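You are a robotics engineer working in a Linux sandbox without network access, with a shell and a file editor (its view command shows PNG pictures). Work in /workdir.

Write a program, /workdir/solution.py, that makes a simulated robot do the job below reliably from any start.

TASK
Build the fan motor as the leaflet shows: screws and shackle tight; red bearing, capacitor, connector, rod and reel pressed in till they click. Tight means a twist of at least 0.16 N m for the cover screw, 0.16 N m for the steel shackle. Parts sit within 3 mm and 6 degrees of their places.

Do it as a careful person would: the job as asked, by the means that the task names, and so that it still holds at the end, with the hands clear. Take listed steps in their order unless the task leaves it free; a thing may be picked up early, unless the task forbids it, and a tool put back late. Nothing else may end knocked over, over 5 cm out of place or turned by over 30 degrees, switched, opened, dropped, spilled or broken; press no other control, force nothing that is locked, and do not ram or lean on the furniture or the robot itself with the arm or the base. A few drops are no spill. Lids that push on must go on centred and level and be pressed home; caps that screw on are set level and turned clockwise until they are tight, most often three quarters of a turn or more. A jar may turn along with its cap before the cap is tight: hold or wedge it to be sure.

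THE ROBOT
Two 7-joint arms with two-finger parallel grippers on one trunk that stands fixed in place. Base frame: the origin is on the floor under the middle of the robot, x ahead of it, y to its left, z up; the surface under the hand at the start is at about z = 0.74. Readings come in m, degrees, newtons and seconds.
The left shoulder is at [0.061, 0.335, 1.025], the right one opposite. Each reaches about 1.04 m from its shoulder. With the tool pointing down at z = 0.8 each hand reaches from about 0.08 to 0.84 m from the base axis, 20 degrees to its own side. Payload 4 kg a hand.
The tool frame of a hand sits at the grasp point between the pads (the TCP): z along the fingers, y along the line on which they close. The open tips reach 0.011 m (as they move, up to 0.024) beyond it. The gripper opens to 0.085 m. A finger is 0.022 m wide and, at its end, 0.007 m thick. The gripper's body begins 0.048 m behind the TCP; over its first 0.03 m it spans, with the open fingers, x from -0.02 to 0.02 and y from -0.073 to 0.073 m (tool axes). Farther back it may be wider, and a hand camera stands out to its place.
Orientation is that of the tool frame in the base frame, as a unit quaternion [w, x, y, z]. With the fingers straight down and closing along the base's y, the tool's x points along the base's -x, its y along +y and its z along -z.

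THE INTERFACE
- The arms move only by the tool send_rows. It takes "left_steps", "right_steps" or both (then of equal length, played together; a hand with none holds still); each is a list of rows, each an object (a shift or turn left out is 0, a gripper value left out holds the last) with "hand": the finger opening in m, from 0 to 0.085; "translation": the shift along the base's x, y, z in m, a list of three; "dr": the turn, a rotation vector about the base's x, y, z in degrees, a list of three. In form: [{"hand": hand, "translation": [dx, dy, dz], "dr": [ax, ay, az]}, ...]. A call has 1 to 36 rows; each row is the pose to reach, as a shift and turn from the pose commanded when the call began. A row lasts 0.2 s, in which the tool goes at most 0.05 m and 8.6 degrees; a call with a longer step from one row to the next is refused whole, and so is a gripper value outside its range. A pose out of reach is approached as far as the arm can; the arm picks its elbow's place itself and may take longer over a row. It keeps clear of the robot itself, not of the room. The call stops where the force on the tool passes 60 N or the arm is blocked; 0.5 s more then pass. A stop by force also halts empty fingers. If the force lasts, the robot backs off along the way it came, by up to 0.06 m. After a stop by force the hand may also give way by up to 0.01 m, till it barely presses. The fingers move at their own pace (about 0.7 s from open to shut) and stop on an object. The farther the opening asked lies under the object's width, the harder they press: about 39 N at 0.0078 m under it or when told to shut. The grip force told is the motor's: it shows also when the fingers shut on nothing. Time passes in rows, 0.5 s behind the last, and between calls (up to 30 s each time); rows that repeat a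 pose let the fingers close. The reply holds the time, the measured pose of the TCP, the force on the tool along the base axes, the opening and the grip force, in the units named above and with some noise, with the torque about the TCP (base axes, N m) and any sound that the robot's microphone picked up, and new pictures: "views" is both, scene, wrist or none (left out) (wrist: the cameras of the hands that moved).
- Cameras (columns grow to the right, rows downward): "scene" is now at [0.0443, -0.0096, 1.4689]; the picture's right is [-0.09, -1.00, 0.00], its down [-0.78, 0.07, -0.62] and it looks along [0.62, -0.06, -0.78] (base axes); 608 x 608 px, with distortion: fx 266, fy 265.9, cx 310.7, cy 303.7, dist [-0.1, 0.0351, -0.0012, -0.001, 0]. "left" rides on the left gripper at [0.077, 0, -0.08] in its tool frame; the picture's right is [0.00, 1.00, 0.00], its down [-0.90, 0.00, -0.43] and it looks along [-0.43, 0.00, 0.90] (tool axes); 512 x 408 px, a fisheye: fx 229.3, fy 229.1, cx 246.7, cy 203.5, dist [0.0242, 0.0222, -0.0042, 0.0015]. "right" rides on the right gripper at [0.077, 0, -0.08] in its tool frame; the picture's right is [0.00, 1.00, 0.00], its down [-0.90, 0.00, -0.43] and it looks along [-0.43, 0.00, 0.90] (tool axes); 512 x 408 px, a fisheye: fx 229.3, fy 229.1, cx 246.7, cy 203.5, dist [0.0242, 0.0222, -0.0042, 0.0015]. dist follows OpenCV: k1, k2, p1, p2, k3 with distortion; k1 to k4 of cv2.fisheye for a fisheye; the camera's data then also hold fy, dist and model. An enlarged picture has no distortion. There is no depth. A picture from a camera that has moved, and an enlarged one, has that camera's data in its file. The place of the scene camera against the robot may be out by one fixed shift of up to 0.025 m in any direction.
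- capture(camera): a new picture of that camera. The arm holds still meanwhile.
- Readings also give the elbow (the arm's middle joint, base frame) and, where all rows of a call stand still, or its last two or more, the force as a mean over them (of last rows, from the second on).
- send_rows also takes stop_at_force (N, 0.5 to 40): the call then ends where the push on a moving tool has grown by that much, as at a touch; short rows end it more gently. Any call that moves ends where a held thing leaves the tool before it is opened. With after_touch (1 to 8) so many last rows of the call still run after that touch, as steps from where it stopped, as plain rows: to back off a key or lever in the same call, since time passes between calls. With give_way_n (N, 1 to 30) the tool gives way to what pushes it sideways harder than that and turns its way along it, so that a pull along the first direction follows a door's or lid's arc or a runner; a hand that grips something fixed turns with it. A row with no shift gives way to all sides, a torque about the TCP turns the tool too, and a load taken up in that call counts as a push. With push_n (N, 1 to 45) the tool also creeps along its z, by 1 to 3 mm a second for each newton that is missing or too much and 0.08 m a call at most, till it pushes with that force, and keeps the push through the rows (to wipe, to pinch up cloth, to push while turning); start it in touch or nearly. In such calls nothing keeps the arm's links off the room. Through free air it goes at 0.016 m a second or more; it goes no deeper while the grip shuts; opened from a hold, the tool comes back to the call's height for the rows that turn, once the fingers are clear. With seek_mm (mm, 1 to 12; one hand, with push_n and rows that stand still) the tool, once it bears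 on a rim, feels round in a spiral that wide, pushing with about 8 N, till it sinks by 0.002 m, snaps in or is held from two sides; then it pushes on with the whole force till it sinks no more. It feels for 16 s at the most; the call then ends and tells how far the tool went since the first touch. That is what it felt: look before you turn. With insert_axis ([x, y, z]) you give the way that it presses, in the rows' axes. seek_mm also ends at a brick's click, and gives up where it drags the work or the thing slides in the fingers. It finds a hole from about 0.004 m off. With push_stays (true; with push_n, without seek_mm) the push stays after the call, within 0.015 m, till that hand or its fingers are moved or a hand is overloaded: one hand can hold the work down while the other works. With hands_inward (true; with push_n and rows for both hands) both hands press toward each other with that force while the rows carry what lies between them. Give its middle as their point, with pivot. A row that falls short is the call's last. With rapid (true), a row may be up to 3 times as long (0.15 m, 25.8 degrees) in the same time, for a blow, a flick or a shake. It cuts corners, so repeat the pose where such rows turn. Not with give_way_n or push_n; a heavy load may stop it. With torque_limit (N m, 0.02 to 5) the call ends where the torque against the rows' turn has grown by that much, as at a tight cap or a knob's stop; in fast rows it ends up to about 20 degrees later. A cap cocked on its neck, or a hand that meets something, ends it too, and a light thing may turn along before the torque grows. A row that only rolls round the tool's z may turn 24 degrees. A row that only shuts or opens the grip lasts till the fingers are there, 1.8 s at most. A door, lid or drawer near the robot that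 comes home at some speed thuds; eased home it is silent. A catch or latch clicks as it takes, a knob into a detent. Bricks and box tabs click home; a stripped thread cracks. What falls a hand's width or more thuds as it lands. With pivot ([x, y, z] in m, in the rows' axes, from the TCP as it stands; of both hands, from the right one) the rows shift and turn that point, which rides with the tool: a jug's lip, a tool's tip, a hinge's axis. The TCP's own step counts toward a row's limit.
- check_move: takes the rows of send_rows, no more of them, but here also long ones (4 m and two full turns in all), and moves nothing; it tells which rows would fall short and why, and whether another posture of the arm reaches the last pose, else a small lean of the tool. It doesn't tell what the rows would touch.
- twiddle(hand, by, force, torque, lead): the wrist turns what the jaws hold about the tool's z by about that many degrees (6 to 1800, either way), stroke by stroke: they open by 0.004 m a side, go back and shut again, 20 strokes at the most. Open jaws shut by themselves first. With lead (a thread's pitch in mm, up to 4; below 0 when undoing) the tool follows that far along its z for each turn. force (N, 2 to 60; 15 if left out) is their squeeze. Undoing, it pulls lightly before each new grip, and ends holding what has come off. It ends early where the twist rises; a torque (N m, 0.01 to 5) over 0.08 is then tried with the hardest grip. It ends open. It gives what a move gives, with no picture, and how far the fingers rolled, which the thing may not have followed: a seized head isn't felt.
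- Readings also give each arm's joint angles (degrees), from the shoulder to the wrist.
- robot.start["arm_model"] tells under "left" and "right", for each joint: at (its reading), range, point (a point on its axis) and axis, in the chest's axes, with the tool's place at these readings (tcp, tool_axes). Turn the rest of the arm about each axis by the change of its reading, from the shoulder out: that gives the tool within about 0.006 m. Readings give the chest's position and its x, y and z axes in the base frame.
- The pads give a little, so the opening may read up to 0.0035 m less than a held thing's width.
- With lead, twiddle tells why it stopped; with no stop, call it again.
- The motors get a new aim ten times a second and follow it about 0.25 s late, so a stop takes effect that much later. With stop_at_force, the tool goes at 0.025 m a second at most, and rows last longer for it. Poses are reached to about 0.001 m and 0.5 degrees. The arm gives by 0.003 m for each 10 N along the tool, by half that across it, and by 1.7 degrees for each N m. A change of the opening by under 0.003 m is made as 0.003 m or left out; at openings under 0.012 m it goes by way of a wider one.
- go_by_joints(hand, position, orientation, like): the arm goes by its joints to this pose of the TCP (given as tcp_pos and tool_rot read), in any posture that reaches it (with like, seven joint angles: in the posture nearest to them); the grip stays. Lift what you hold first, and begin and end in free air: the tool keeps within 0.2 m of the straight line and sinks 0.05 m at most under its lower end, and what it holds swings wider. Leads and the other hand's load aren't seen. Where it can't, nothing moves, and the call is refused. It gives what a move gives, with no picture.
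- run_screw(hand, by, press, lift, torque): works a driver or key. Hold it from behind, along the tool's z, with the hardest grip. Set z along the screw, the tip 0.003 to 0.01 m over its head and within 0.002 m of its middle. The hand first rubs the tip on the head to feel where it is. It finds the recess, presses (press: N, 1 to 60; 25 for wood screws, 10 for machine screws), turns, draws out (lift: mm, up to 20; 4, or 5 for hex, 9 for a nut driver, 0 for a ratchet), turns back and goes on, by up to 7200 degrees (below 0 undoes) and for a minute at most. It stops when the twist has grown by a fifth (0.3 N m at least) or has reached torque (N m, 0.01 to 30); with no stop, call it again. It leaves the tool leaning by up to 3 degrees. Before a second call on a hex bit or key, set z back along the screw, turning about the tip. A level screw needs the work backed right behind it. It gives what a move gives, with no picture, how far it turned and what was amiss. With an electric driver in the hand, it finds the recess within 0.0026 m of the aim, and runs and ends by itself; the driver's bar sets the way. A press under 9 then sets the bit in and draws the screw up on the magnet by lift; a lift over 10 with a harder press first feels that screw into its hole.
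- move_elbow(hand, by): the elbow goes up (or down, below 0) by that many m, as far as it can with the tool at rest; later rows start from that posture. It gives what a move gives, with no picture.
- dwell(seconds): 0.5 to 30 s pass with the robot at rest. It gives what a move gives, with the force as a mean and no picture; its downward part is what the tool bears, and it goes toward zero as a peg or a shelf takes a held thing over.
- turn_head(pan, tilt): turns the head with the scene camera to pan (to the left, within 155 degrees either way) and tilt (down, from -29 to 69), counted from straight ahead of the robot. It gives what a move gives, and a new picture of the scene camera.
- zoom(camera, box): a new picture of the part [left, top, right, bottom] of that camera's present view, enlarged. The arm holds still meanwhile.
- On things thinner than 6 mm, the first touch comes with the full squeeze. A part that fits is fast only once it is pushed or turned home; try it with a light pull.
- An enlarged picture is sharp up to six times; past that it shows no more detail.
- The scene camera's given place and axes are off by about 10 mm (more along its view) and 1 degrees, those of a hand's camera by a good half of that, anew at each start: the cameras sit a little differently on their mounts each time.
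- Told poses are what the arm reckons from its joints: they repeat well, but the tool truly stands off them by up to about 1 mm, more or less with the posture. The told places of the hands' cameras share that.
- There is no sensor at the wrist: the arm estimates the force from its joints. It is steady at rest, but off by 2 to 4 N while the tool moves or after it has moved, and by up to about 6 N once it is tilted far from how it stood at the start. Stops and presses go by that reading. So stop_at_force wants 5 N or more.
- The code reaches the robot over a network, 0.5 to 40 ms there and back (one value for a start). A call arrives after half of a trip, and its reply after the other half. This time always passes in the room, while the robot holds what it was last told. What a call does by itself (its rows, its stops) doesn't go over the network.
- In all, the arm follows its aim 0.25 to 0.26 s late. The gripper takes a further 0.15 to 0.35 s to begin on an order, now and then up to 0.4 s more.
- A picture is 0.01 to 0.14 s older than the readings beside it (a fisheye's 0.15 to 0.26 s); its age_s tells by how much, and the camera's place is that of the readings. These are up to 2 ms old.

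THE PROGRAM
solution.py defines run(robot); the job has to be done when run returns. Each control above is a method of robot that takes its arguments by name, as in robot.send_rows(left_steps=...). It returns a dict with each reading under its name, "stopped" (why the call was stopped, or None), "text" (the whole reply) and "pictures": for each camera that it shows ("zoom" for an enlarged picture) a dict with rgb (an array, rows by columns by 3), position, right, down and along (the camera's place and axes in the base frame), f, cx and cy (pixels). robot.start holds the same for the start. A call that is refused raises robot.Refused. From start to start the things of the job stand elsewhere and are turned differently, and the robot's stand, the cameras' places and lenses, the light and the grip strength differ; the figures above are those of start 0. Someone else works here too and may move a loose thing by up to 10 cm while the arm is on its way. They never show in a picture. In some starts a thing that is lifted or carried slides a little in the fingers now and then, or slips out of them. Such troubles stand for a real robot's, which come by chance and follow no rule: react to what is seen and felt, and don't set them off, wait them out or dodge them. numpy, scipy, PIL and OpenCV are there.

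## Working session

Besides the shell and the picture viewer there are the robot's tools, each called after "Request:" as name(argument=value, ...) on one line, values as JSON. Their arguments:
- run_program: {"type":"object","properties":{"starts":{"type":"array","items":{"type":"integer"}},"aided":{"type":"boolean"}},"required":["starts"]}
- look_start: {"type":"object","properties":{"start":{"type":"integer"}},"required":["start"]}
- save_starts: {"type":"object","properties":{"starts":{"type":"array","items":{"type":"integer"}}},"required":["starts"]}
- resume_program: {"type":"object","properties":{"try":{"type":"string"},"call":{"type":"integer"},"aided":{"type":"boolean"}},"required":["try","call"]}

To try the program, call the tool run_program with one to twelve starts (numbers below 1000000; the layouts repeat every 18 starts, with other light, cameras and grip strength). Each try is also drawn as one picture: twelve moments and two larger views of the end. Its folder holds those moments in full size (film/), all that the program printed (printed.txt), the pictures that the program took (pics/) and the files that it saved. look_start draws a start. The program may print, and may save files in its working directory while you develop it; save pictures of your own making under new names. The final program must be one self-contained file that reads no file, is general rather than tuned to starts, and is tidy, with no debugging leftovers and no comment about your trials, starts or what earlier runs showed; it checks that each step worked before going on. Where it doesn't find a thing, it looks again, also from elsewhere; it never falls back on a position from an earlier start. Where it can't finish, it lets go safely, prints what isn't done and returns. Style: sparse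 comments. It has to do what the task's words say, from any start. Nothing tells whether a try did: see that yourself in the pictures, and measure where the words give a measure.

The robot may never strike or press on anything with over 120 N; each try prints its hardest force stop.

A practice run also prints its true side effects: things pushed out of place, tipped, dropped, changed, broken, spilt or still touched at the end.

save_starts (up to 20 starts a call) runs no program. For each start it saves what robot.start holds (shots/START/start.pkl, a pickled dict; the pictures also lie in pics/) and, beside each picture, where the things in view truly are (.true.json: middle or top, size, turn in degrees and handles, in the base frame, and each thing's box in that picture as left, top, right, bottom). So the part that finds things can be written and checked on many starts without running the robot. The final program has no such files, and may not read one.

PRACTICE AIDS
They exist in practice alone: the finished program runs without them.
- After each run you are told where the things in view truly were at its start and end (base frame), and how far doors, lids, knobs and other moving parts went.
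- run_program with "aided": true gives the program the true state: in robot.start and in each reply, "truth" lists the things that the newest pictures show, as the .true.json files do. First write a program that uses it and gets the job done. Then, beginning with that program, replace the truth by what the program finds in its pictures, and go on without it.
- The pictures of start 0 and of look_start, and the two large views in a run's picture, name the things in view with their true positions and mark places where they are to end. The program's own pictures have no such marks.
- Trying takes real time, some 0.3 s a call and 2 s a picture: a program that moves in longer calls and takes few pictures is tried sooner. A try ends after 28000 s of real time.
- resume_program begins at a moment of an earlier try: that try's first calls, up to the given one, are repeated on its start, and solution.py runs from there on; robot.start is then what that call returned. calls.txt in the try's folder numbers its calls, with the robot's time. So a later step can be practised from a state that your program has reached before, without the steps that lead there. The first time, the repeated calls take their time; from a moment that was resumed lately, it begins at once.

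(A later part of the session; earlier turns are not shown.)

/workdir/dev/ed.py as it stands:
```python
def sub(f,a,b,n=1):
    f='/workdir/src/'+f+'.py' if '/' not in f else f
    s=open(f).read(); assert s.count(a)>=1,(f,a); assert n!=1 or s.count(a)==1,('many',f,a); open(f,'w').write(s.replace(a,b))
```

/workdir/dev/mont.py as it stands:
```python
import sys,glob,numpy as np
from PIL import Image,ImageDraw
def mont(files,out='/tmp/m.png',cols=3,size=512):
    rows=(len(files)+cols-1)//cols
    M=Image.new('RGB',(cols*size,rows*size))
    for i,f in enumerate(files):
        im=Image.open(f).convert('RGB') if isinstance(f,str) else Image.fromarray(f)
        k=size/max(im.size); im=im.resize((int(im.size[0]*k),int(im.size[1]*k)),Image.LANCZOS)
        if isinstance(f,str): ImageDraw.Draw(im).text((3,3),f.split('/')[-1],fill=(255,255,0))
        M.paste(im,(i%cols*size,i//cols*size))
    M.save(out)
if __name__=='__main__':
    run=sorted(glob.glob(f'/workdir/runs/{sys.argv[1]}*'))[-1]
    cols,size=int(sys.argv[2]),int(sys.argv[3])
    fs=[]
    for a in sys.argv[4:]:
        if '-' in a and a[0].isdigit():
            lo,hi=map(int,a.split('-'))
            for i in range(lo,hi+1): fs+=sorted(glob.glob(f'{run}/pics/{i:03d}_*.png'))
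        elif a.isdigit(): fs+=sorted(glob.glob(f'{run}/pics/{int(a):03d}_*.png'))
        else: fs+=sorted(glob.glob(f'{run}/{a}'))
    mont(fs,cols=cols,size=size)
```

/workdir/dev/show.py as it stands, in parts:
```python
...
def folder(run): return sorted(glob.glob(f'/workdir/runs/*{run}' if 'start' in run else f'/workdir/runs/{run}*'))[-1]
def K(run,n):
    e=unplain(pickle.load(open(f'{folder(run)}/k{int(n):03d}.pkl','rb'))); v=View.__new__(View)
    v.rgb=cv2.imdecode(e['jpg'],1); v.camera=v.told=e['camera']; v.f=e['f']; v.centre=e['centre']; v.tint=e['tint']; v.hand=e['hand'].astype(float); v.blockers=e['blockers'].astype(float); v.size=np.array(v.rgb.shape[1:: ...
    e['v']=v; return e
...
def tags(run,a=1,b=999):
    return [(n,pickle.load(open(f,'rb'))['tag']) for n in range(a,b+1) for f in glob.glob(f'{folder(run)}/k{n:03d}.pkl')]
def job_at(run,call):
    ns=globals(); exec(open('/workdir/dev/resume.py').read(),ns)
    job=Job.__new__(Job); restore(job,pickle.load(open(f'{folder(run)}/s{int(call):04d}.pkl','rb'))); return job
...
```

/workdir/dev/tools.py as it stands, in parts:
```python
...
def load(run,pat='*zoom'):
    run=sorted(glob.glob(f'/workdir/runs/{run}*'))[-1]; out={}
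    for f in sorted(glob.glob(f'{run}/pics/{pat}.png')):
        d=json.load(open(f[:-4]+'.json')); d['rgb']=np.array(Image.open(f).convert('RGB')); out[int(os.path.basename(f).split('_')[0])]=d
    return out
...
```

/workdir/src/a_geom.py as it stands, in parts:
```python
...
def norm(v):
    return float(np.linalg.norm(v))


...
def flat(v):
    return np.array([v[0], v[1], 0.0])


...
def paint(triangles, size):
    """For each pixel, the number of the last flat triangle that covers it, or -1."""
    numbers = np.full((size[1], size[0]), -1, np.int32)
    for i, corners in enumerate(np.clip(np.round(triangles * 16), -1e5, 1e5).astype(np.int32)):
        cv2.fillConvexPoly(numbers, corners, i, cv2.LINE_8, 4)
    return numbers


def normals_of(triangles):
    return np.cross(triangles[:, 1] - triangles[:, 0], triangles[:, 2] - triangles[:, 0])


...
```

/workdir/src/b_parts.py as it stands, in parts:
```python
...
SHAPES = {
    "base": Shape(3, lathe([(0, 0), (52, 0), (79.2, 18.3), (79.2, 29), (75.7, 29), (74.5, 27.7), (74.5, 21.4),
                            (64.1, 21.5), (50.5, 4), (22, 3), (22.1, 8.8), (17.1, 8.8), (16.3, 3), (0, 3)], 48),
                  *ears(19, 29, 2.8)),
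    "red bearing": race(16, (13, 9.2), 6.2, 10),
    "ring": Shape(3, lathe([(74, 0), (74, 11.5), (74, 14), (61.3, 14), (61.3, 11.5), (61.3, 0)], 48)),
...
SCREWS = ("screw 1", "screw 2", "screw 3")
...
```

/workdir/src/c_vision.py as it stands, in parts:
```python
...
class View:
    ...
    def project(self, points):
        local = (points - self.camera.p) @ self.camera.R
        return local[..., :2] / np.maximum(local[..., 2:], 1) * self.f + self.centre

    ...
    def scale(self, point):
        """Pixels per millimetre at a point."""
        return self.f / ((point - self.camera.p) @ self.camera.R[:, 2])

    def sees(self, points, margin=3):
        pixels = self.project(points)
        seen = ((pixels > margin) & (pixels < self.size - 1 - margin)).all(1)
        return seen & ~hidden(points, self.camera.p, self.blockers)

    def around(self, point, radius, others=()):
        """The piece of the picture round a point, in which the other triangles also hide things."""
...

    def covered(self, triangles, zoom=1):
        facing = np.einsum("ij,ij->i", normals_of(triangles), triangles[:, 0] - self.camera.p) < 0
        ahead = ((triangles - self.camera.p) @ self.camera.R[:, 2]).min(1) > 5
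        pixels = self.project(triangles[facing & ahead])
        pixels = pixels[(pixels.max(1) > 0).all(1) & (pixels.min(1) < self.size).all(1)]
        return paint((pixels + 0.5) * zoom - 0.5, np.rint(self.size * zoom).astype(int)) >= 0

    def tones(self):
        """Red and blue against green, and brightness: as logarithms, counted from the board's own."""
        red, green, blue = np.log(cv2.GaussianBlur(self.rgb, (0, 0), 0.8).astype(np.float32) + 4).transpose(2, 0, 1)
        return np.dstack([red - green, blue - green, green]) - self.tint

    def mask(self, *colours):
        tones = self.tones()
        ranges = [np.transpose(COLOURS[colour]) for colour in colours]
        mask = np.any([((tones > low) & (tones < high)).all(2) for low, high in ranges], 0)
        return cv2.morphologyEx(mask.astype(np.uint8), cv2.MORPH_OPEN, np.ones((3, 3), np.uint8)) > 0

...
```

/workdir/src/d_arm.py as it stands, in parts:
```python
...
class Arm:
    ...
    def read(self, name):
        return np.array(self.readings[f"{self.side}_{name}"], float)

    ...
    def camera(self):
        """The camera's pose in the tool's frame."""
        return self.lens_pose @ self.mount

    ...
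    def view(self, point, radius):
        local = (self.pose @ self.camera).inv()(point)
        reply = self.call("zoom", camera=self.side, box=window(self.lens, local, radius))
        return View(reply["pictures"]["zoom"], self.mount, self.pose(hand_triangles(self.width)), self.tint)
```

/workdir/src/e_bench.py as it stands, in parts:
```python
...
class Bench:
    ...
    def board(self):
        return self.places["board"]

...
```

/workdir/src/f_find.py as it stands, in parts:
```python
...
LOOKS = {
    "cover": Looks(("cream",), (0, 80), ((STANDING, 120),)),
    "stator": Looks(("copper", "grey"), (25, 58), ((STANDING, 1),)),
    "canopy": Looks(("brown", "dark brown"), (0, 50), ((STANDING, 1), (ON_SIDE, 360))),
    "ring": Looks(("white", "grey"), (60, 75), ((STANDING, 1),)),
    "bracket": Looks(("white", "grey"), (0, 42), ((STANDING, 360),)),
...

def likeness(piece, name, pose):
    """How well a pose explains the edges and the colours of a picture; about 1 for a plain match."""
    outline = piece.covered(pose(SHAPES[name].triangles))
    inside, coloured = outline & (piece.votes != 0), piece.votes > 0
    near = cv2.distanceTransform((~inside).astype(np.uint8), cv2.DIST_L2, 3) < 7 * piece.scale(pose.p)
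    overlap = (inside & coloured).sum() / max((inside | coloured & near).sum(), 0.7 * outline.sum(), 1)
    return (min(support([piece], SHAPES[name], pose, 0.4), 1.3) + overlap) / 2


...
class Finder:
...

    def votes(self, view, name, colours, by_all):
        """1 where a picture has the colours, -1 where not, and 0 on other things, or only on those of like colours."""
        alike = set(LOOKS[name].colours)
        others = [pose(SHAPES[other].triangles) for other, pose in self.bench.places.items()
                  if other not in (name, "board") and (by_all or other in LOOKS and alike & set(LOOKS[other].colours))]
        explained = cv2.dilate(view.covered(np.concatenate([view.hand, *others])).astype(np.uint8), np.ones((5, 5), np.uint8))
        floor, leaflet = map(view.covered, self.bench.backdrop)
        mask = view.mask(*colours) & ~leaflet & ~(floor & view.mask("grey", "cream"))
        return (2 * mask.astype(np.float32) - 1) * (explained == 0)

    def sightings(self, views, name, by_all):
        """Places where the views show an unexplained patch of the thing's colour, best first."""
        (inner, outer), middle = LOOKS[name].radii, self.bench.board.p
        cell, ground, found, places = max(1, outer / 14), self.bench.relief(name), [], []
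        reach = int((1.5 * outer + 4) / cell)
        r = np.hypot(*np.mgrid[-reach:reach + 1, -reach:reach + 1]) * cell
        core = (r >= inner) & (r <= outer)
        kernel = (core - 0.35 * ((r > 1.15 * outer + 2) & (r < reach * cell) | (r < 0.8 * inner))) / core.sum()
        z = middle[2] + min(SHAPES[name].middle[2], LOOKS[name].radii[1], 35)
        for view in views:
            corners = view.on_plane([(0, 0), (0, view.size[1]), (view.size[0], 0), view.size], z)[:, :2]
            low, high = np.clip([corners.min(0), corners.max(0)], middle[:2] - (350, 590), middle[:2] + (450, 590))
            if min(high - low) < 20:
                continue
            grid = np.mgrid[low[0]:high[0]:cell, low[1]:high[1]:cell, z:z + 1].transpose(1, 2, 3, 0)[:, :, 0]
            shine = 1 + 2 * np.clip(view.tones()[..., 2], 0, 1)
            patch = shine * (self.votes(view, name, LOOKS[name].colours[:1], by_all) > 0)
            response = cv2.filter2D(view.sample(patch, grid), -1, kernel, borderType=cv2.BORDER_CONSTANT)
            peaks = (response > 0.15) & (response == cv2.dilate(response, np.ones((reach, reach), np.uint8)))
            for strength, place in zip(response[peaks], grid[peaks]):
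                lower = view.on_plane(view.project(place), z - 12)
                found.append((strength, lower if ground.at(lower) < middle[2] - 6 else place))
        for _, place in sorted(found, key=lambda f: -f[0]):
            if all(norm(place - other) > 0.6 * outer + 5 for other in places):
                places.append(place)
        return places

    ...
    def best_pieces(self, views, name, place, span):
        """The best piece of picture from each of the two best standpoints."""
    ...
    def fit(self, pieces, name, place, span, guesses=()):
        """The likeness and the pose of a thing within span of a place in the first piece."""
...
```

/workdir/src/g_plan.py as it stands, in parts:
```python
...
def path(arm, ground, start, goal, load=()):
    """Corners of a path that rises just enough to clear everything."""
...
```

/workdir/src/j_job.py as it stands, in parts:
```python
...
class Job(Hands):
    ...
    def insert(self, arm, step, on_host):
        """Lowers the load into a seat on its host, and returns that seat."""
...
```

```bash
cd /workdir && sed -n '1,20p;84,112p;146,186p' runs/032_start2/log.txt | cut -c1-190; python3 dev/show.py 4 400 032_start2 2-3 10-11 114-119 122-123
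```

```text
46s c32 k0 calibrated left [432.5  60.7 753.4] -0.72 1.32
81s c58 k0 calibrated right [433.   59.9 753.2] -0.84 1.19
92s c63 k0 leaflet [240.5  21.4 -12.1] -8.84 0.37
120s c104 k21 found cover 1.04 [ 519.2 -215.3  770.8] t0 err [-2.8 -0.3  1.8] T t0 y-90.0 z752
120s c104 k21 found stator 0.60 [552.2 240.1 800.4] t0 err [-1.8  0.1 -1.6] T t0 y-90.0 z754
120s c104 k21 found canopy 0.82 [569.2 404.8 792.3] t0 err [-1.8 -1.2  1.3] T t0 y26.0 z752
120s c104 k21 found ring 0.89 [399.5 410.  760.3] t0 err [-2.5 -2.   1.3] T t0 y-92.0 z752
120s c104 k21 found bracket 1.07 [382.1 209.4 762.6] t0 err [-1.9 -0.6 -0.4] T t0 y-90.0 z754
120s c104 k21 found rod 0.56 [583.8 -66.2 822.5] t0 err [-0.2 -1.2  1.5] T t0 y-90.0 z752
120s c104 k21 found driver 0.52 [ 334.8 -215.2  765.5] t87
120s c104 k21 found capacitor 0.76 [656.6 -24.9 754.3] t0 err [-2.4  0.1  1.3] T t0 y4.0 z740
120s c104 k21 found connector 0.55 [385.4 -94.1 759.8] t90 err [-0.6 -2.1  1.8] T t90 y78.0 z752
120s c104 k21 found red bearing 0.84 [583.4 125.5 758.3] t0 err [-0.6  0.5  1.3] T t0 y-90.0 z752
120s c104 k21 found blue bearing 0.88 [515.8 -62.1 758.8] t0 err [-0.2 -0.1  1.8] T t0 y-59.0 z752
120s c104 k21 found spacer 0.82 [579.6  32.9 757.3] t0 err [-1.4 -0.1  1.3] T t0 y170.0 z752
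120s c104 k21 found reel 0.68 [ 391.1 -241.6  770.6] t90 err [-2.9 -1.6  1.6] T t0 y-90.0 z752
120s c104 k21 found shackle 0.79 [ 393.2 -296.4  778.1] t0 err [-0.8 -1.4  1.1] T t0 y-90.0 z752
120s c104 k21 found screw 1 0.36 none
120s c104 k21 found screw 2 0.36 none
120s c104 k21 found screw 3 0.36 none
312s c230 k48   recheck spacer 0.99 [0.7 0.7 0. ]
320s c235 k49   grip spacer 0.00 22.80 [579.2  33.2 778.8] [ 0. -0. -1.] [579.4  33.8 757.3] t0 err [-24.6 -60.2   1.3] T t0 y169.0 z752
320s c235 k49 TROUBLE fitting the spacer the fingers did not close on the spacer
321s c236 k49 == fitting the spacer
327s c242 k49   likeness 0.01 0
327s c242 k49 study spacer False [579.4  33.8 757.3] t0 err [-24.6 -60.2   1.3] T t0 y169.0 z752
331s c247 k53 sought spacer 0 0.36 True 0.36 none
331s c247 k53 sought spacer 0 0.36 False 0.39 [652.9 -28.7 778.5] t84 err [  48.9 -122.7   22.5] T t0 y169.0 z752
336s c250 k53     check right right hand would fall short: row 4, 5 (row 4: joint 6 at its end (1 is at the shoulder); short by 0.034 m and 10.0 degrees; another posture of the arm reaches t
336s c250 k53 sought spacer 0 0.18 True 0.18 none
336s c250 k53 sought spacer 0 0.18 True 0.18 none
336s c250 k53 sought spacer 0 0.18 False 0.18 none
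379s c323 k89 found cover 1.11 [ 521.  -216.8  770.8] t0 err [-1.  -1.8  1.8] T t0 y-90.0 z752
379s c323 k89 found canopy 0.95 [570.  405.8 792.3] t0 err [-1.  -0.2  1.3] T t0 y26.0 z752
379s c323 k89 found bracket 1.04 [382.5 211.7 762.6] t0 err [-1.5  1.7 -0.4] T t0 y-90.0 z754
379s c323 k89 found rod 0.47 [582.9 -66.4 822.5] t0 err [-1.1 -1.4  1.5] T t0 y-90.0 z752
379s c323 k89 found driver 0.54 [ 336.1 -215.9  765.5] t87
379s c323 k89 found capacitor 0.70 [658.6 -27.  754.3] t0 err [-0.4 -2.   1.3] T t0 y4.0 z740
379s c323 k89 found connector 0.69 [384.5 -94.8 759.8] t90 err [-1.5 -2.8  1.8] T t90 y96.0 z752
379s c323 k89 found blue bearing 1.04 [514.8 -64.2 758.8] t0 err [-1.2 -2.2  1.8] T t0 y-59.0 z752
379s c323 k89 found spacer 0.78 [602.6  93.5 757.3] t0 err [-1.4 -0.5  1.3] T t0 y169.0 z752
379s c323 k89 found reel 0.63 [ 392.3 -242.7  771.3] t90 err [-1.7 -2.7  2.3] T t0 y-90.0 z752
379s c323 k89 found shackle 0.62 [ 391.9 -294.9  778.1] t0 err [-2.1  0.1  1.1] T t0 y-90.0 z752
379s c323 k89 found screw 1 0.36 none
379s c323 k89 found screw 2 0.36 none
379s c323 k89 found screw 3 0.36 none
379s c323 k89 sought spacer 1 0.36 True 0.78 [602.6  93.5 757.3] t0 err [-1.4 -0.5  1.3] T t0 y169.0 z752
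414s c328 k89   likeness 1.06 0
414s c328 k89 study spacer True [603.3  92.5 757.3] t0 err [-0.7 -1.5  1.3] T t0 y169.0 z752
498s c395 k107 == fitting the cover
506s c401 k107   likeness 1.04 0
506s c401 k107 study cover True [ 522.  -215.1  770.6] t0 err [-0.  -0.1  1.6] T t0 y-90.0 z752
506s c401 k109 misfit cover 116.76 [  95.9 -274.2  -28.7] 0.00 0.04 True
506s c403 k109 plan cover right True 48.20 [ 0.   0.  46.7] [ 0. -0. -1.] [-0. -0. -1.] [433.3  59.  781.8]
510s c405 k109   recheck cover 0.89 [-1.5 -0.1 -0. ]
520s c411 k110   grip cover 48.10 48.20 [ 528.3 -215.2  799.5] [ 0.  0. -1.] [ 531.3 -221.6  770.6] t0 err [ 9.3 -6.6  1.6] T t0 y-90.0 z752
520s c412 k110   held [-0.  -0.1 31.1] [ 0.  -0.1 30.9] 0.24 0.97
525s c415 k111   motor [ 1.3 -1.2  0.4] -0.01 0.87
525s c416 k112   gauge 0.17 [ 0.1  0.1 -0.2] [-0.  -0.   0.1] 0.78 48.10
525s c416 k113   in hand [370.5  15.6 882.8] t0 err [10.5 -6.4  0.8] T t0 y-90.0 z863
533s c419 k113   settled [-0.  -0.1 12.9] [-0.1  0.1 -0.1] [438.2  51.3 812.6] t0 err [10.2 -6.7  1.6] T t0 y-90.0 z793
534s c420 k113   lowered 7 [ 0.4 -0.   3.5] 4 5.50 [-0.8 -1.8 -2.1]
541s c423 k113   settled [0.1 0.2 4.8] [ 0.4  0.3 -0.4] [438.1  51.8 804.4] t0 err [10.1 -6.2  1.4] T t1 y-90.0 z785
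542s c424 k113   lowered 7 [ 0.4  0.5 -0.1] -3 1.80 [ 2.6  0.1 -2.9]
544s c426 k113 == fitting the cover
550s c432 k113   likeness 0.92 0.92
550s c432 k113 study cover True [427.5  57.8 799.5] t0 err [-0.5 -1.2  1.5] T t0 y-90.0 z781
550s c433 k115   motor [-1.3  2.   0. ] 0.11 0.25
550s c433 k116 misfit cover 1.09 [ 1.4 -2.3 -0.3] 0.12 -0.45 True
550s c435 k116 plan cover right True 48.20 [ 0.   0.  46.7] [-0. -0. -1.] [-0. -0. -1.] [433.4  59.9 782.2]
557s c437 k116   recheck cover 0.93 [ 0.6  0.6 -0. ]
565s c442 k117   grip cover 46.40 48.20 [435.6  58.6 829.3] [ 0. -0. -1.] [438.9  51.8 799.5] t0 err [10.9 -7.2  1.5] T t0 y-91.0 z781
565s c443 k117   held [-0.4 -0.3 32.1] [-0.4 -0.3 32. ] 0.22 0.78
569s c446 k118   motor [ 1.3 -1.6 -0.2] -0.08 0.82
569s c447 k119   gauge 0.39 [-0.   0.2 -0.5] [-0.1 -0.  -0.1] 0.80 46.40
569s c447 k120   in hand [382.1   1.3 889.3] t0 err [10.1 -6.7  1.3] T t0 y-90.0 z870
579s c451 k120   settled [ 0.5  0.2 13. ] [-0.   0.1  0.3] [438.7  52.1 812.6] t0 err [10.7 -6.9  1.6] T t0 y-90.0 z793
580s c452 k120   lowered 7 [-0.1 -0.   3.6] 4 5.50 [ 0.8  0.5 -2.2]
583s c453 k120   settled [-0.2 -0.   4.2] [-0.   0.1 -0.2] [438.   51.8 803.8] t0 err [11.  -6.2  2.8] T t0 y-92.0 z783
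584s c454 k120   lowered 7 [0.5 0.4 1.8] -3 1.80 [ 1.3 -0.6 -2.5]
585s c455 k120   lowered 11 [0.7 0.6 1.6] -3 1.80 [-0.6 -2.3  5.2]
588s c457 k120 == fitting the cover
593s c463 k120   likeness 0.90 0.93
593s c463 k120 study cover True [427.3  58.3 799.7] t0 err [-0.7 -0.7  1.7] T t0 y-91.0 z781
593s c464 k122   motor [-1.4  1.7  0. ] -0.32 0.27
593s c464 k123 misfit cover 1.35 [ 1.4 -2.   0.2] 0.33 -1.08 True
593s c466 k123 plan cover right True 48.20 [ 0.   0.  46.7] [ 0. -0. -1.] [-0. -0. -1.] [433.3  59.9 782.1]
601s c468 k123   recheck cover 0.91 [-0.2  0.9 -0. ]
613s c475 k124   grip cover 46.40 48.20 [434.4  59.  829.6] [ 0. -0. -1.] [437.8  52.4 799.8] t0 err [ 9.8 -6.6  1.8] T t0 y-92.0 z781
613s c476 k124   held [ 0.2 -0.1 32.2] [ 0.2 -0.1 32.2] 0.17 0.79
```

View /tmp/m.png

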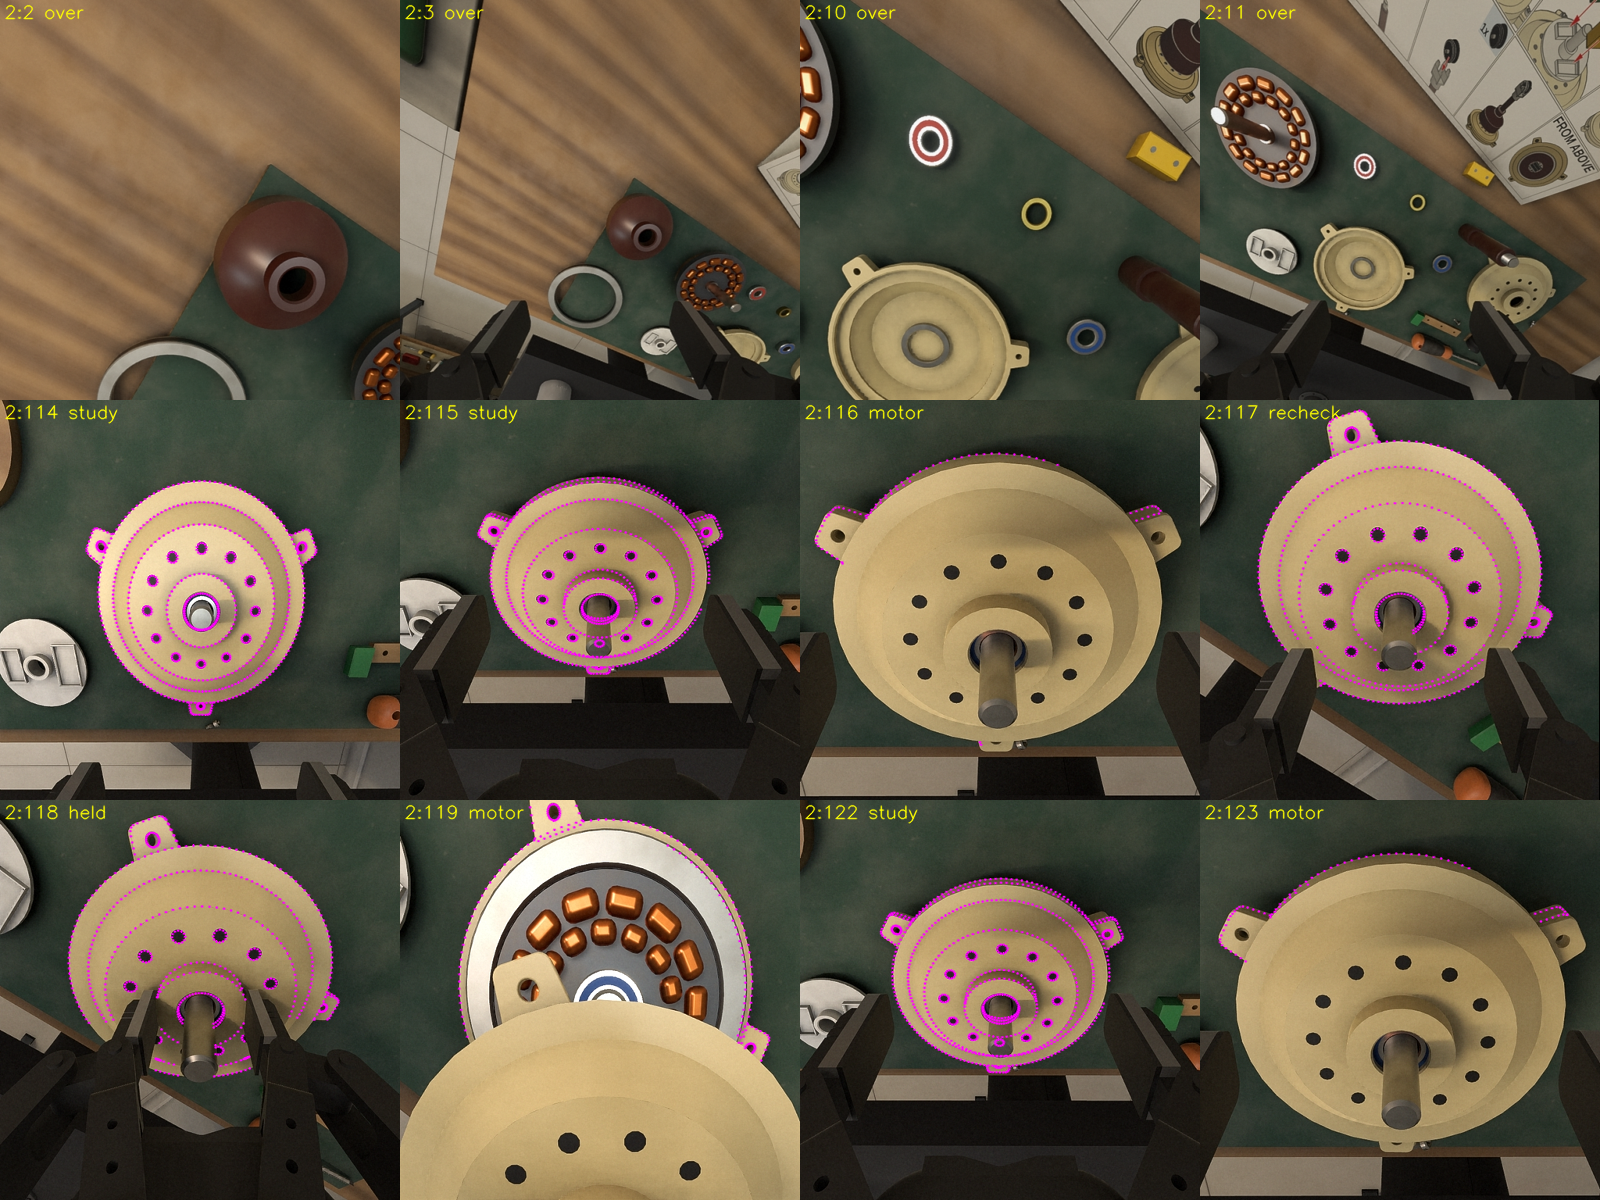

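```bash
cd /workdir && cat dev/tools.py; cat > /tmp/s1.py <<'E'
import sys; sys.path.insert(0,'/workdir/dev')
from show import *
run='032_start2'; ims=[]
job=job_at(run,655); job.bench.places['board']
pts=[np.array([316,47,755.]),np.array([418,-173,755.])]
for n in range(166,202):
    e=K(run,n); v=e['v']
    for p in pts:
        if v.sees(p[None],20)[0] and v.scale(p)>1.5 and len(ims)<24:
            w=v.around(p,25); m=w.mask('grey'); t=w.tones()
            im=cv2.resize(w.rgb,(200,200),interpolation=cv2.INTER_NEAREST); mm=cv2.resize((m*255).astype(np.uint8),(200,200),interpolation=cv2.INTER_NEAREST)
            ims+= [im,np.dstack([mm]*3)]; print(n,p,v.scale(p).round(1),m.sum(),v.tint, np.median(t,(0,1)))
mont(ims,cols=8,size=200)
E
OMP_NUM_THREADS=1 python3 /tmp/s1.py
```

```text
import glob,json,sys,os,pickle,time
from PIL import Image,ImageDraw
for _f in sorted(glob.glob('/workdir/src/*.py')): exec(compile(open(_f).read(),_f,'exec'))
sys.path.insert(0,'/workdir/dev')
from mont import mont
np.set_printoptions(precision=2,suppress=True,linewidth=200)
def load(run,pat='*zoom'):
    run=sorted(glob.glob(f'/workdir/runs/{run}*'))[-1]; out={}
    for f in sorted(glob.glob(f'{run}/pics/{pat}.png')):
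        d=json.load(open(f[:-4]+'.json')); d['rgb']=np.array(Image.open(f).convert('RGB')); out[int(os.path.basename(f).split('_')[0])]=d
    return out
def overlay(view,items,k=1,label=''):
    im=cv2.resize(view.rgb,None,fx=k,fy=k,interpolation=cv2.INTER_CUBIC)
    for shape,pose in items:
        _,_,px,n,_=view.edges(shape,pose)
        for p in (px+.5)*k-.5: cv2.circle(im,tuple(int(v) for v in p*16),10,(255,0,255),-1,cv2.LINE_AA,4)
    cv2.putText(im,label,(4,18),0,.6,(255,255,0),1,cv2.LINE_AA)
    return im
def plane_img(view,o,u,v,half,size=600,grid=10):
    g=(np.arange(size)-size/2)*2*half/size
    P=np.array(o)+g[None,:,None]*u-g[:,None,None]*v
    im=cv2.remap(view.rgb,view.project(P).astype(np.float32),None,cv2.INTER_CUBIC)
    ov=im.copy()
    for t in np.arange(-(half//grid)*grid,half+.01,grid):
        q=int(round(size/2+t*size/2/half))
        cv2.line(ov,(q,0),(q,size),(0,255,255)); cv2.line(ov,(0,q),(size,q),(0,255,255))
    im=cv2.addWeighted(im,.7,ov,.3,0)
    for t in np.arange(-(half//grid)*grid,half+.01,grid):
        q=int(round(size/2+t*size/2/half))
        cv2.putText(im,f'{t:g}',(q-8,12),0,.35,(255,255,0)); cv2.putText(im,f'{-t:g}',(0,q+3),0,.35,(255,255,0))
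    return im
PL=dict(lower=[427,-90,766],top=[522,-365,770],strip=[394,-300,760],reel=[394,-390,770],shackle=[394,-445,777],cap=[487,-233,760],con=[299,-178,754],spacer=[414,-231,756],blue=[584,-90,757],red=[584,-25,757],rod=[584,-215,820],bracket=[384,60,763],stator=[554,90,800],ring=[404,210,759],canopy=[567,315,789],driver=[337,-365,767])
M3={k:Pose(*v) for k,v in pickle.load(open('/workdir/dev/m3.pkl','rb')).items()}
def tune(views,prof,extra,pose,sides=48,spacing=3,smooth=(),wins=(2.5,2,1.5,1,.7,.5,.4,.4),fixed=(),anchor=None,show=True):
    prof=np.array(prof,float)
    for w in wins:
        S=Shape(spacing,lathe(prof,sides,smooth),*extra); ne=len(S.solids[0].edges)
        rz=np.c_[np.hypot(*S.points[:,:2].T),S.points[:,2]]
        ring=np.argmin(np.linalg.norm(rz[:,None]-prof,axis=2),1)
        n=len(prof); J=[];O=[];W=[]
        for v in views:
            sh,o,wt,pull,pts=match_edges(v,S,pose,w)
            j=np.zeros((len(sh),2*n+2)); j[:,-2:]=pull[:,:2]
            for i,s in enumerate(sh):
                if S.source[s]>=ne: continue
                rad=pose.R@unit(flat(S.points[s]))
                if abs(S.tangents[s]@np.cross(Z,unit(flat(S.points[s]))))>.7:
                    j[i,2*ring[s]]=pull[i]@rad; j[i,2*ring[s]+1]=pull[i]@pose.R[:,2]
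                else:
                    e=S.solids[0].edges[S.source[s]]
                    ab=[np.argmin(np.linalg.norm(prof-[np.hypot(*q[:2]),q[2]],axis=1)) for q in e[:2]]
                    t=norm(S.points[s]-e[0])/norm(e[1]-e[0])
                    j[i,2*ab[0]]=(1-t)*pull[i]@rad; j[i,2*ab[1]]=t*pull[i]@rad
            J.append(j);O.append(o);W.append(wt)
        J,O,W=map(np.concatenate,(J,O,W)); x=np.zeros(2*n+2); reg=np.full(2*n+2,1.0)
        for i in range(n):
            if prof[i,0]==0 or i in fixed: reg[2*i:2*i+2]=1e6
        for k in (1,.5,.3):
            ww=W/(1+((O-J@x)/(k*w))**2)**2
            x=np.linalg.solve(J.T*ww@J+np.diag(reg),J.T*ww@O)
        prof+=x[:-2].reshape(n,2); pose=pose+np.r_[x[-2:],0]
    info=np.diag(J.T*ww@J)[:-2].reshape(n,2)
    if show: print('pose',pose.p,' '.join(f'({r:.2f},{z:.2f})[{a:.0f},{b:.0f}]' for (r,z),(a,b) in zip(prof,info)))
    return prof,pose,Shape(spacing,lathe(prof,sides,smooth),*extra)
def kept(run):
    run=sorted(glob.glob(f'/workdir/runs/{run}*'))[-1]
    return [pickle.load(open(f,'rb')) for f in sorted(glob.glob(run+'/k*.pkl'))]
def tcp(e,side=None):
    s=side or e['side']; r=e['readings']; return Pose(np.array(r[s+'_tcp_pos'])*1000,Rotation.from_quat(np.roll(r[s+'_tool_rot'],-1)).as_matrix())
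def side(d,o,half,m,size=512,grid=10):
    v=View(d,m); u=unit(np.cross(np.array(o)-v.camera.p,Z)); return plane_img(v,o,u,Z,half,size,grid)
def topv(d,o,half,m,size=512,grid=10): return plane_img(View(d,m),o,X,Y,half,size,grid)
def pfit(views,build,x,poses,spacing,wins=(2,1.5,1,.7,.5,.4,.4),slide=3.0,vfirm=None):
    """fit shape parameters; each view's pose may shift a little"""
    x=np.array(x,float); poses=list(poses); p0=[q.p.copy() for q in poses]
    ed=lambda x:np.concatenate([s.edges for s in build(*x)])
    for w in wins:
        S=Shape(spacing,*build(*x)); E=ed(x); e=E[S.source]
        t=(np.linalg.norm(S.points-e[:,0],axis=1)/np.maximum(np.linalg.norm(e[:,1]-e[:,0],axis=1),1e-9))[:,None]
        dP=np.stack([(lambda d:d[:,0]*(1-t)+d[:,1]*t)((ed(x+.01*np.eye(len(x))[i])-E)[S.source])/.01 for i in range(len(x))],2)
        n=len(x); J=[];O=[];W=[]
        for i,(v,q) in enumerate(zip(views,poses)):
            sh,o,wt,pull,pts=match_edges(v,S,q,w)
            j=np.zeros((len(sh),n+3*len(views))); j[:,:n]=np.einsum('ij,ijk->ik',pull@q.R,dP[sh]); j[:,n+3*i:n+3*i+3]=pull
            J.append(j);O.append(o);W.append(wt)
        J,O,W=map(np.concatenate,(J,O,W)); d=np.zeros(J.shape[1]); reg=np.r_[np.full(n,.5),np.full(3*len(views),slide)]
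        dr=np.r_[np.zeros(n),np.concatenate([q.p-p for q,p in zip(poses,p0)])]
        for k in (1,.5,.3):
            ww=W/(1+((O-J@d)/(k*w))**2)**2
            d=np.linalg.solve(J.T*ww@J+np.diag(reg),J.T*ww@O-reg*dr)
        x+=d[:n]; poses=[q+d[n+3*i:n+3*i+3] for i,q in enumerate(poses)]
    print(' '.join(f'{a}={b:.2f}[{c:.0f}]' for a,b,c in zip(build.__code__.co_varnames,x,np.diag(J.T*ww@J))), 'shift',np.mean([q.p-p for q,p in zip(poses,p0)],0))
    return Shape(spacing,*build(*x)),poses
def showk(run,ids,mounts,cols=3,size=512):
    K=kept(run); o=[]
    for i in ids:
        e=K[i]; v=View(e['pic'],mounts[e['side']]); w=e['readings'][e['side']+'_gripper_width']*1000
        v.blockers=np.concatenate([tcp(e)(hand_triangles(w))]+[Pose(p,R)(SHAPES[n].triangles) for n,p,R in e.get('others',[])])
        o.append(overlay(v,[(SHAPES[e['tag']],Pose(*e['fit']))] if 'fit' in e else [],1,f"{i} {e['tag']}"))
    mont(o,cols=cols,size=size)
def mk(e,m=Pose()):
    w=e['readings'][e['side']+'_gripper_width']*1000
    return View(e['pic'],m,tcp(e)(hand_triangles(w)))
RUNS=['026_start19']+[os.path.basename(f) for f in sorted(glob.glob('/workdir/runs/027_*'))]
def data(run):
    d=glob.glob(f'/workdir/runs/{run}')[0]; c={s:pickle.load(open(f'{d}/{s}.pkl','rb')) for s in('left','right')}
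    M={s:Pose(*c[s]['mount']) for s in c}; base={s:Pose(*c[s]['base']) for s in c}
    return kept(run),M,base,pickle.load(open(d+'/truth.pkl','rb'))
NAMES={'green connector':'connector','steel shackle':'shackle','top motor cover':'cover','rotor ring':'ring','white bracket':'bracket','cross screwdriver':'driver','yellow capacitor':'capacitor','short down rod':'rod','brown canopy':'canopy','copper stator':'stator','blue bearing':'blue bearing','cover screw':'screw','red bearing':'red bearing','brass spacer':'spacer','rubber reel':'reel'}
def setup(r):
    K,M,base,T=data(r); tint={}
    for e in K:
        if e['side'] not in tint:
            v=mk(e,M[e['side']]); a=np.radians(np.arange(360)); tint[e['side']]=np.median(v.sample(v.tones(),base[e['side']](np.c_[110*np.cos(a),110*np.sin(a),0*a])[None])[0],0)
    for e in K:
        e['v']=mk(e,M[e['side']]); e['v'].tint=tint[e['side']]
    wide=[e['v'] for e in K if e['tag']=='wide']; tiles=[e['v'] for e in K if e['tag']=='tile']
    b=refine(wide+tiles,SHAPES['board'],base['left']@BASE_ON_BOARD.inv(),5,(1e4,1e4,0,0,0,1e4))
    B=Bench(b); B.places['base']=base['left']; B.places['leaflet']=b@Pose((228,0,-12)); B.find_backdrop(wide)
    return K,T,B,wide,tiles
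def centre(name,pose):
    S=SHAPES[name]; return pose((S.low+S.high)/2)
def err(name,pose,T):
    if not any(NAMES.get(t['name'])==name.rstrip(' 123') for t in T): return np.zeros(3),0
    c=centre(name,pose); t=min((t for t in T if NAMES.get(t['name'])==name.rstrip(' 123')),key=lambda t:norm(np.array(t['centre'])*1000-c))
    dt=pose.tilt-t['tilt']
    if name in('capacitor','connector','spacer','red bearing','blue bearing'): dt=min(dt,180-pose.tilt-t['tilt'],key=abs)
    if name in('reel','driver'): dt=pose.tilt-90
    return c-np.array(t['centre'])*1000,dt
182 [316.  47. 755.] 1.5 258 [-0.17 -0.21  4.25] [ 0.05  0.   -0.14]
190 [ 418. -173.  755.] 1.8 303 [-0.15 -0.2   4.16] [ 0.01 -0.01  0.09]
198 [ 418. -173.  755.] 1.5 226 [-0.15 -0.2   4.16] [-0.02 -0.   -0.15]
200 [316.  47. 755.] 1.6 442 [-0.15 -0.2   4.16] [ 0.05  0.02 -0.02]
```

View /tmp/m.png

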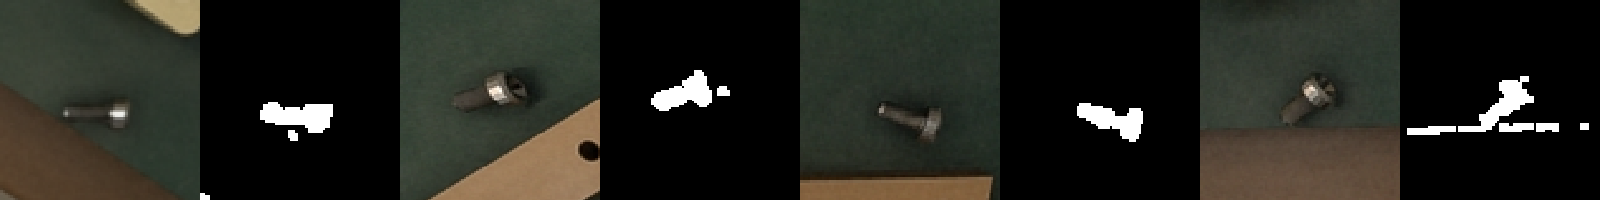

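```bash
cd /workdir && cat > /tmp/s2.py <<'E'
import sys; sys.path.insert(0,'/workdir/dev')
from show import *
run='032_start2'; ims=[]
job=job_at(run,655); F=job.finder; B=job.bench
views=[K(run,n)['v'] for n in range(166,202)]
print(B.board.p, B.backdrop[0][...,0].max())
t=time.time(); P=F.sightings(views,'screw 1',True); print(time.time()-t,len(P))
for i,p in enumerate(P[:40]):
    pc=F.best_pieces(views,'screw 1',p,9)
    s=F.fit(pc,'screw 1',p,9)[0] if pc and i<40 else 0
    print(i,p.round(),round(s,2)); 
    if pc: ims.append(cv2.resize(pc[0].rgb,(160,160)))
mont(ims,cols=10,size=160)
E
OMP_NUM_THREADS=1 python3 /tmp/s2.py
```

```text
[469.03  59.59 753.28] 284.66155211952923
1.8057060241699219 181
0 [288. 129. 746.] 0.17
1 [289. 316. 746.] 0.14
2 [289. 273. 746.] 0.19
3 [289. 301. 746.] 0.24
4 [289. 288. 746.] 0.2
5 [289. 242. 746.] 0.18
6 [288. 219. 746.] 0.17
7 [289. 255. 746.] 0.19
8 [288.  94. 746.] 0.15
9 [291. 375. 746.] 0.11
10 [288. 154. 746.] 0.14
11 [288. 196. 746.] 0.15
12 [288. 105. 746.] 0.16
13 [287.  19. 746.] 0.22
14 [288.  66. 746.] 0.23
15 [287.  36. 746.] 0.22
16 [287.  11. 746.] 0.22
17 [288. 170. 746.] 0.17
18 [287.  55. 746.] 0.24
19 [287. -12. 746.] 0.16
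20 [287. -34. 746.] 0.16
21 [287. -46. 746.] 0.22
22 [286. -65. 746.] 0.21
23 [286. -82. 746.] 0.22
24 [290. 355. 746.] 0.1
25 [ 288. -167.  746.] 0.19
26 [285.  27. 746.] 0.23
27 [ 286. -112.  746.] 0.21
28 [291. 324. 746.] 0.1
29 [ 288. -200.  746.] 0.2
30 [294. 424. 746.] 0.12
31 [291. 340. 746.] 0.13
32 [286. 265. 746.] 0.19
33 [294. 442. 746.] 0.13
34 [290. 233. 746.] 0.18
35 [ 284. -160.  746.] 0.21
36 [ 286. -139.  746.] 0.23
37 [294. 433. 746.] 0.13
38 [ 284. -178.  746.] 0.18
39 [322.  48. 758.] 0.34
```

View /tmp/m.png

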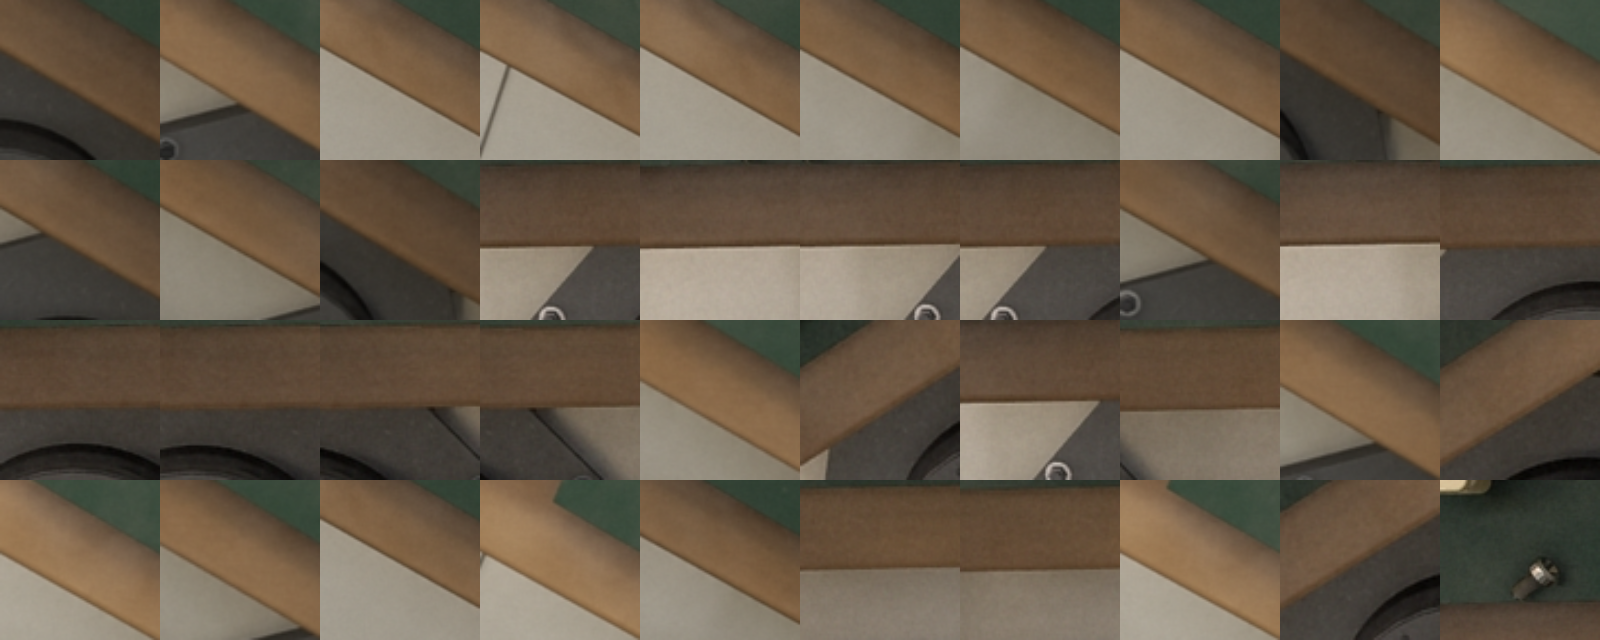

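```bash
cd /workdir && cat > /tmp/e1.py <<'E'
import sys; sys.path.insert(0,'/workdir/dev')
from ed import sub
s=open('/workdir/src/f_find.py').read()
a=s.index('    def votes(self'); b=s.index('    def sightings(')
s=s[:a]+'''    def votes(self, view, name, colours, by_all):
        """1 where a picture has the colours, -1 where not, and 0 on other things, or only on those of like colours."""
        others = [other for other in self.bench.places if other in LOOKS and other != name or other == "base"]
        front = view.frontmost([self.bench.places[other](SHAPES[other].triangles) for other in others] + [view.hand])
        floor, leaflet = map(view.covered, self.bench.backdrop)
        dull = view.mask("grey", "cream")
        for _ in range(int(min(12 * abs(view.scale(self.bench.board.p)), 60)) * floor.any()):
            floor = grown(floor, 1) & dull
        shown = neutral = False
        for colour in colours:
            alike = [by_all or colour in LOOKS.get(other, LOOKS["cover"]).colours for other in others]
            explained = grown(np.array(alike + [True, False])[front], 2)
            shown, neutral = shown | view.mask(colour) & ~explained & ~leaflet & ~floor, neutral | explained
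        return np.where(shown, 1, neutral - 1.0).astype(np.float32)

'''+s[b:]
s=s.replace('''def likeness(piece''','''def grown(mask, pixels):
    return cv2.dilate(mask.astype(np.uint8), np.ones((2 * pixels + 1,) * 2, np.uint8)) > 0


def likeness(piece''')
open('/workdir/src/f_find.py','w').write(s)
sub('c_vision','''    def covered(self, triangles, zoom=1):
        facing = np.einsum("ij,ij->i", normals_of(triangles), triangles[:, 0] - self.camera.p) < 0
        ahead = ((triangles - self.camera.p) @ self.camera.R[:, 2]).min(1) > 5
        pixels = self.project(triangles[facing & ahead])
        pixels = pixels[(pixels.max(1) > 0).all(1) & (pixels.min(1) < self.size).all(1)]
        return paint((pixels + 0.5) * zoom - 0.5, np.rint(self.size * zoom).astype(int)) >= 0
''','''    def frontmost(self, things, zoom=1):
        """For each pixel, the number of the nearest of some sets of triangles, or -1."""
        triangles = np.concatenate(things) - self.camera.p
        pixels = self.project(triangles + self.camera.p)
        shown = np.einsum("ij,ij->i", normals_of(triangles), triangles[:, 0]) < 0
        shown &= (triangles @ self.camera.R[:, 2]).min(1) > 5
        shown = np.flatnonzero(shown & (pixels.max(1) > 0).all(1) & (pixels.min(1) < self.size).all(1))
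        shown = shown[np.argsort(-np.linalg.norm(triangles[shown].mean(1), axis=1))]
        owners = np.repeat(np.arange(len(things)), [len(thing) for thing in things])
        return np.r_[owners[shown], -1][paint((pixels[shown] + 0.5) * zoom - 0.5, np.rint(self.size * zoom).astype(int))]

    def covered(self, triangles, zoom=1):
        return self.frontmost([triangles], zoom) == 0
''')
sub('c_vision','''    def mask(self, *colours):
        tones = self.tones()
''','''    def mask(self, *colours):
        tones = self.tones()
''')
E
python3 /tmp/e1.py; cat > /tmp/s3.py <<'E'
import sys; sys.path.insert(0,'/workdir/dev')
from show import *
ims=[]
for run in sys.argv[1:]:
    c=sorted(glob.glob(folder(run)+'/s0*.pkl'))[0]; d=pickle.load(open(c,'rb')); job=job_at(run,int(c[-8:-4])); F=job.finder; B=job.bench
    views=[K(run,n)['v'] for n,t in tags(run,1,d['state']['n']) if t=='over']
    T=[np.array(t['centre'])*1000 for t in d['state']['truth'] if t['name']=='cover screw']
    for n in SCREWS: B.places.pop(n,None)
    t=time.time(); P=F.sightings(views,'screw 1',True); 
    r=[next((i for i,p in enumerate(P) if norm(flat(p-q))<12),None) for q in T]
    print(run,round(time.time()-t,1),len(P),r,[q.round() for q in T])
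    for i,p in enumerate(P[:12]):
        pc=F.best_pieces(views,'screw 1',p,9)
        ims.append(cv2.resize(pc[0].rgb,(130,130)) if pc else np.zeros((130,130,3),np.uint8))
mont(ims,cols=12,size=130)
E
OMP_NUM_THREADS=1 python3 /tmp/s3.py 032_start{0,2,3,4,7,8,10,14}
```

```text
032_start0 1.0 50 [0, 1, 2] [array([ 525., -249.,  755.]), array([ 416., -443.,  755.]), array([ 416., -500.,  743.])]
032_start2 1.0 72 [1, 0, 6] [array([316.,  48., 756.]), array([ 418., -174.,  756.]), array([ 496., -323.,  756.])]
032_start3 0.9 61 [0, 3, 4] [array([ 394., -300.,  760.]), array([ 614., -130.,  755.]), array([ 519., -491.,  743.])]
032_start4 1.0 50 [0, 2, 1] [array([ 252., -234.,  748.]), array([ 352., -367.,  755.]), array([ 313., -498.,  743.])]
032_start7 1.0 76 [11, 0, 1] [array([ 296., -360.,  743.]), array([ 394., -200.,  760.]), array([ 394., -235.,  760.])]
032_start8 0.9 56 [0, 1, 11] [array([ 544., -250.,  760.]), array([ 544., -285.,  760.]), array([ 790., -155.,  743.])]
032_start10 1.0 41 [4, 0, 1] [array([388., -64., 756.]), array([ 444., -150.,  760.]), array([ 444., -185.,  760.])]
032_start14 1.0 35 [0, 3, 2] [array([ 444., -200.,  760.]), array([639.,  22., 755.]), array([ 542., -393.,  748.])]
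```

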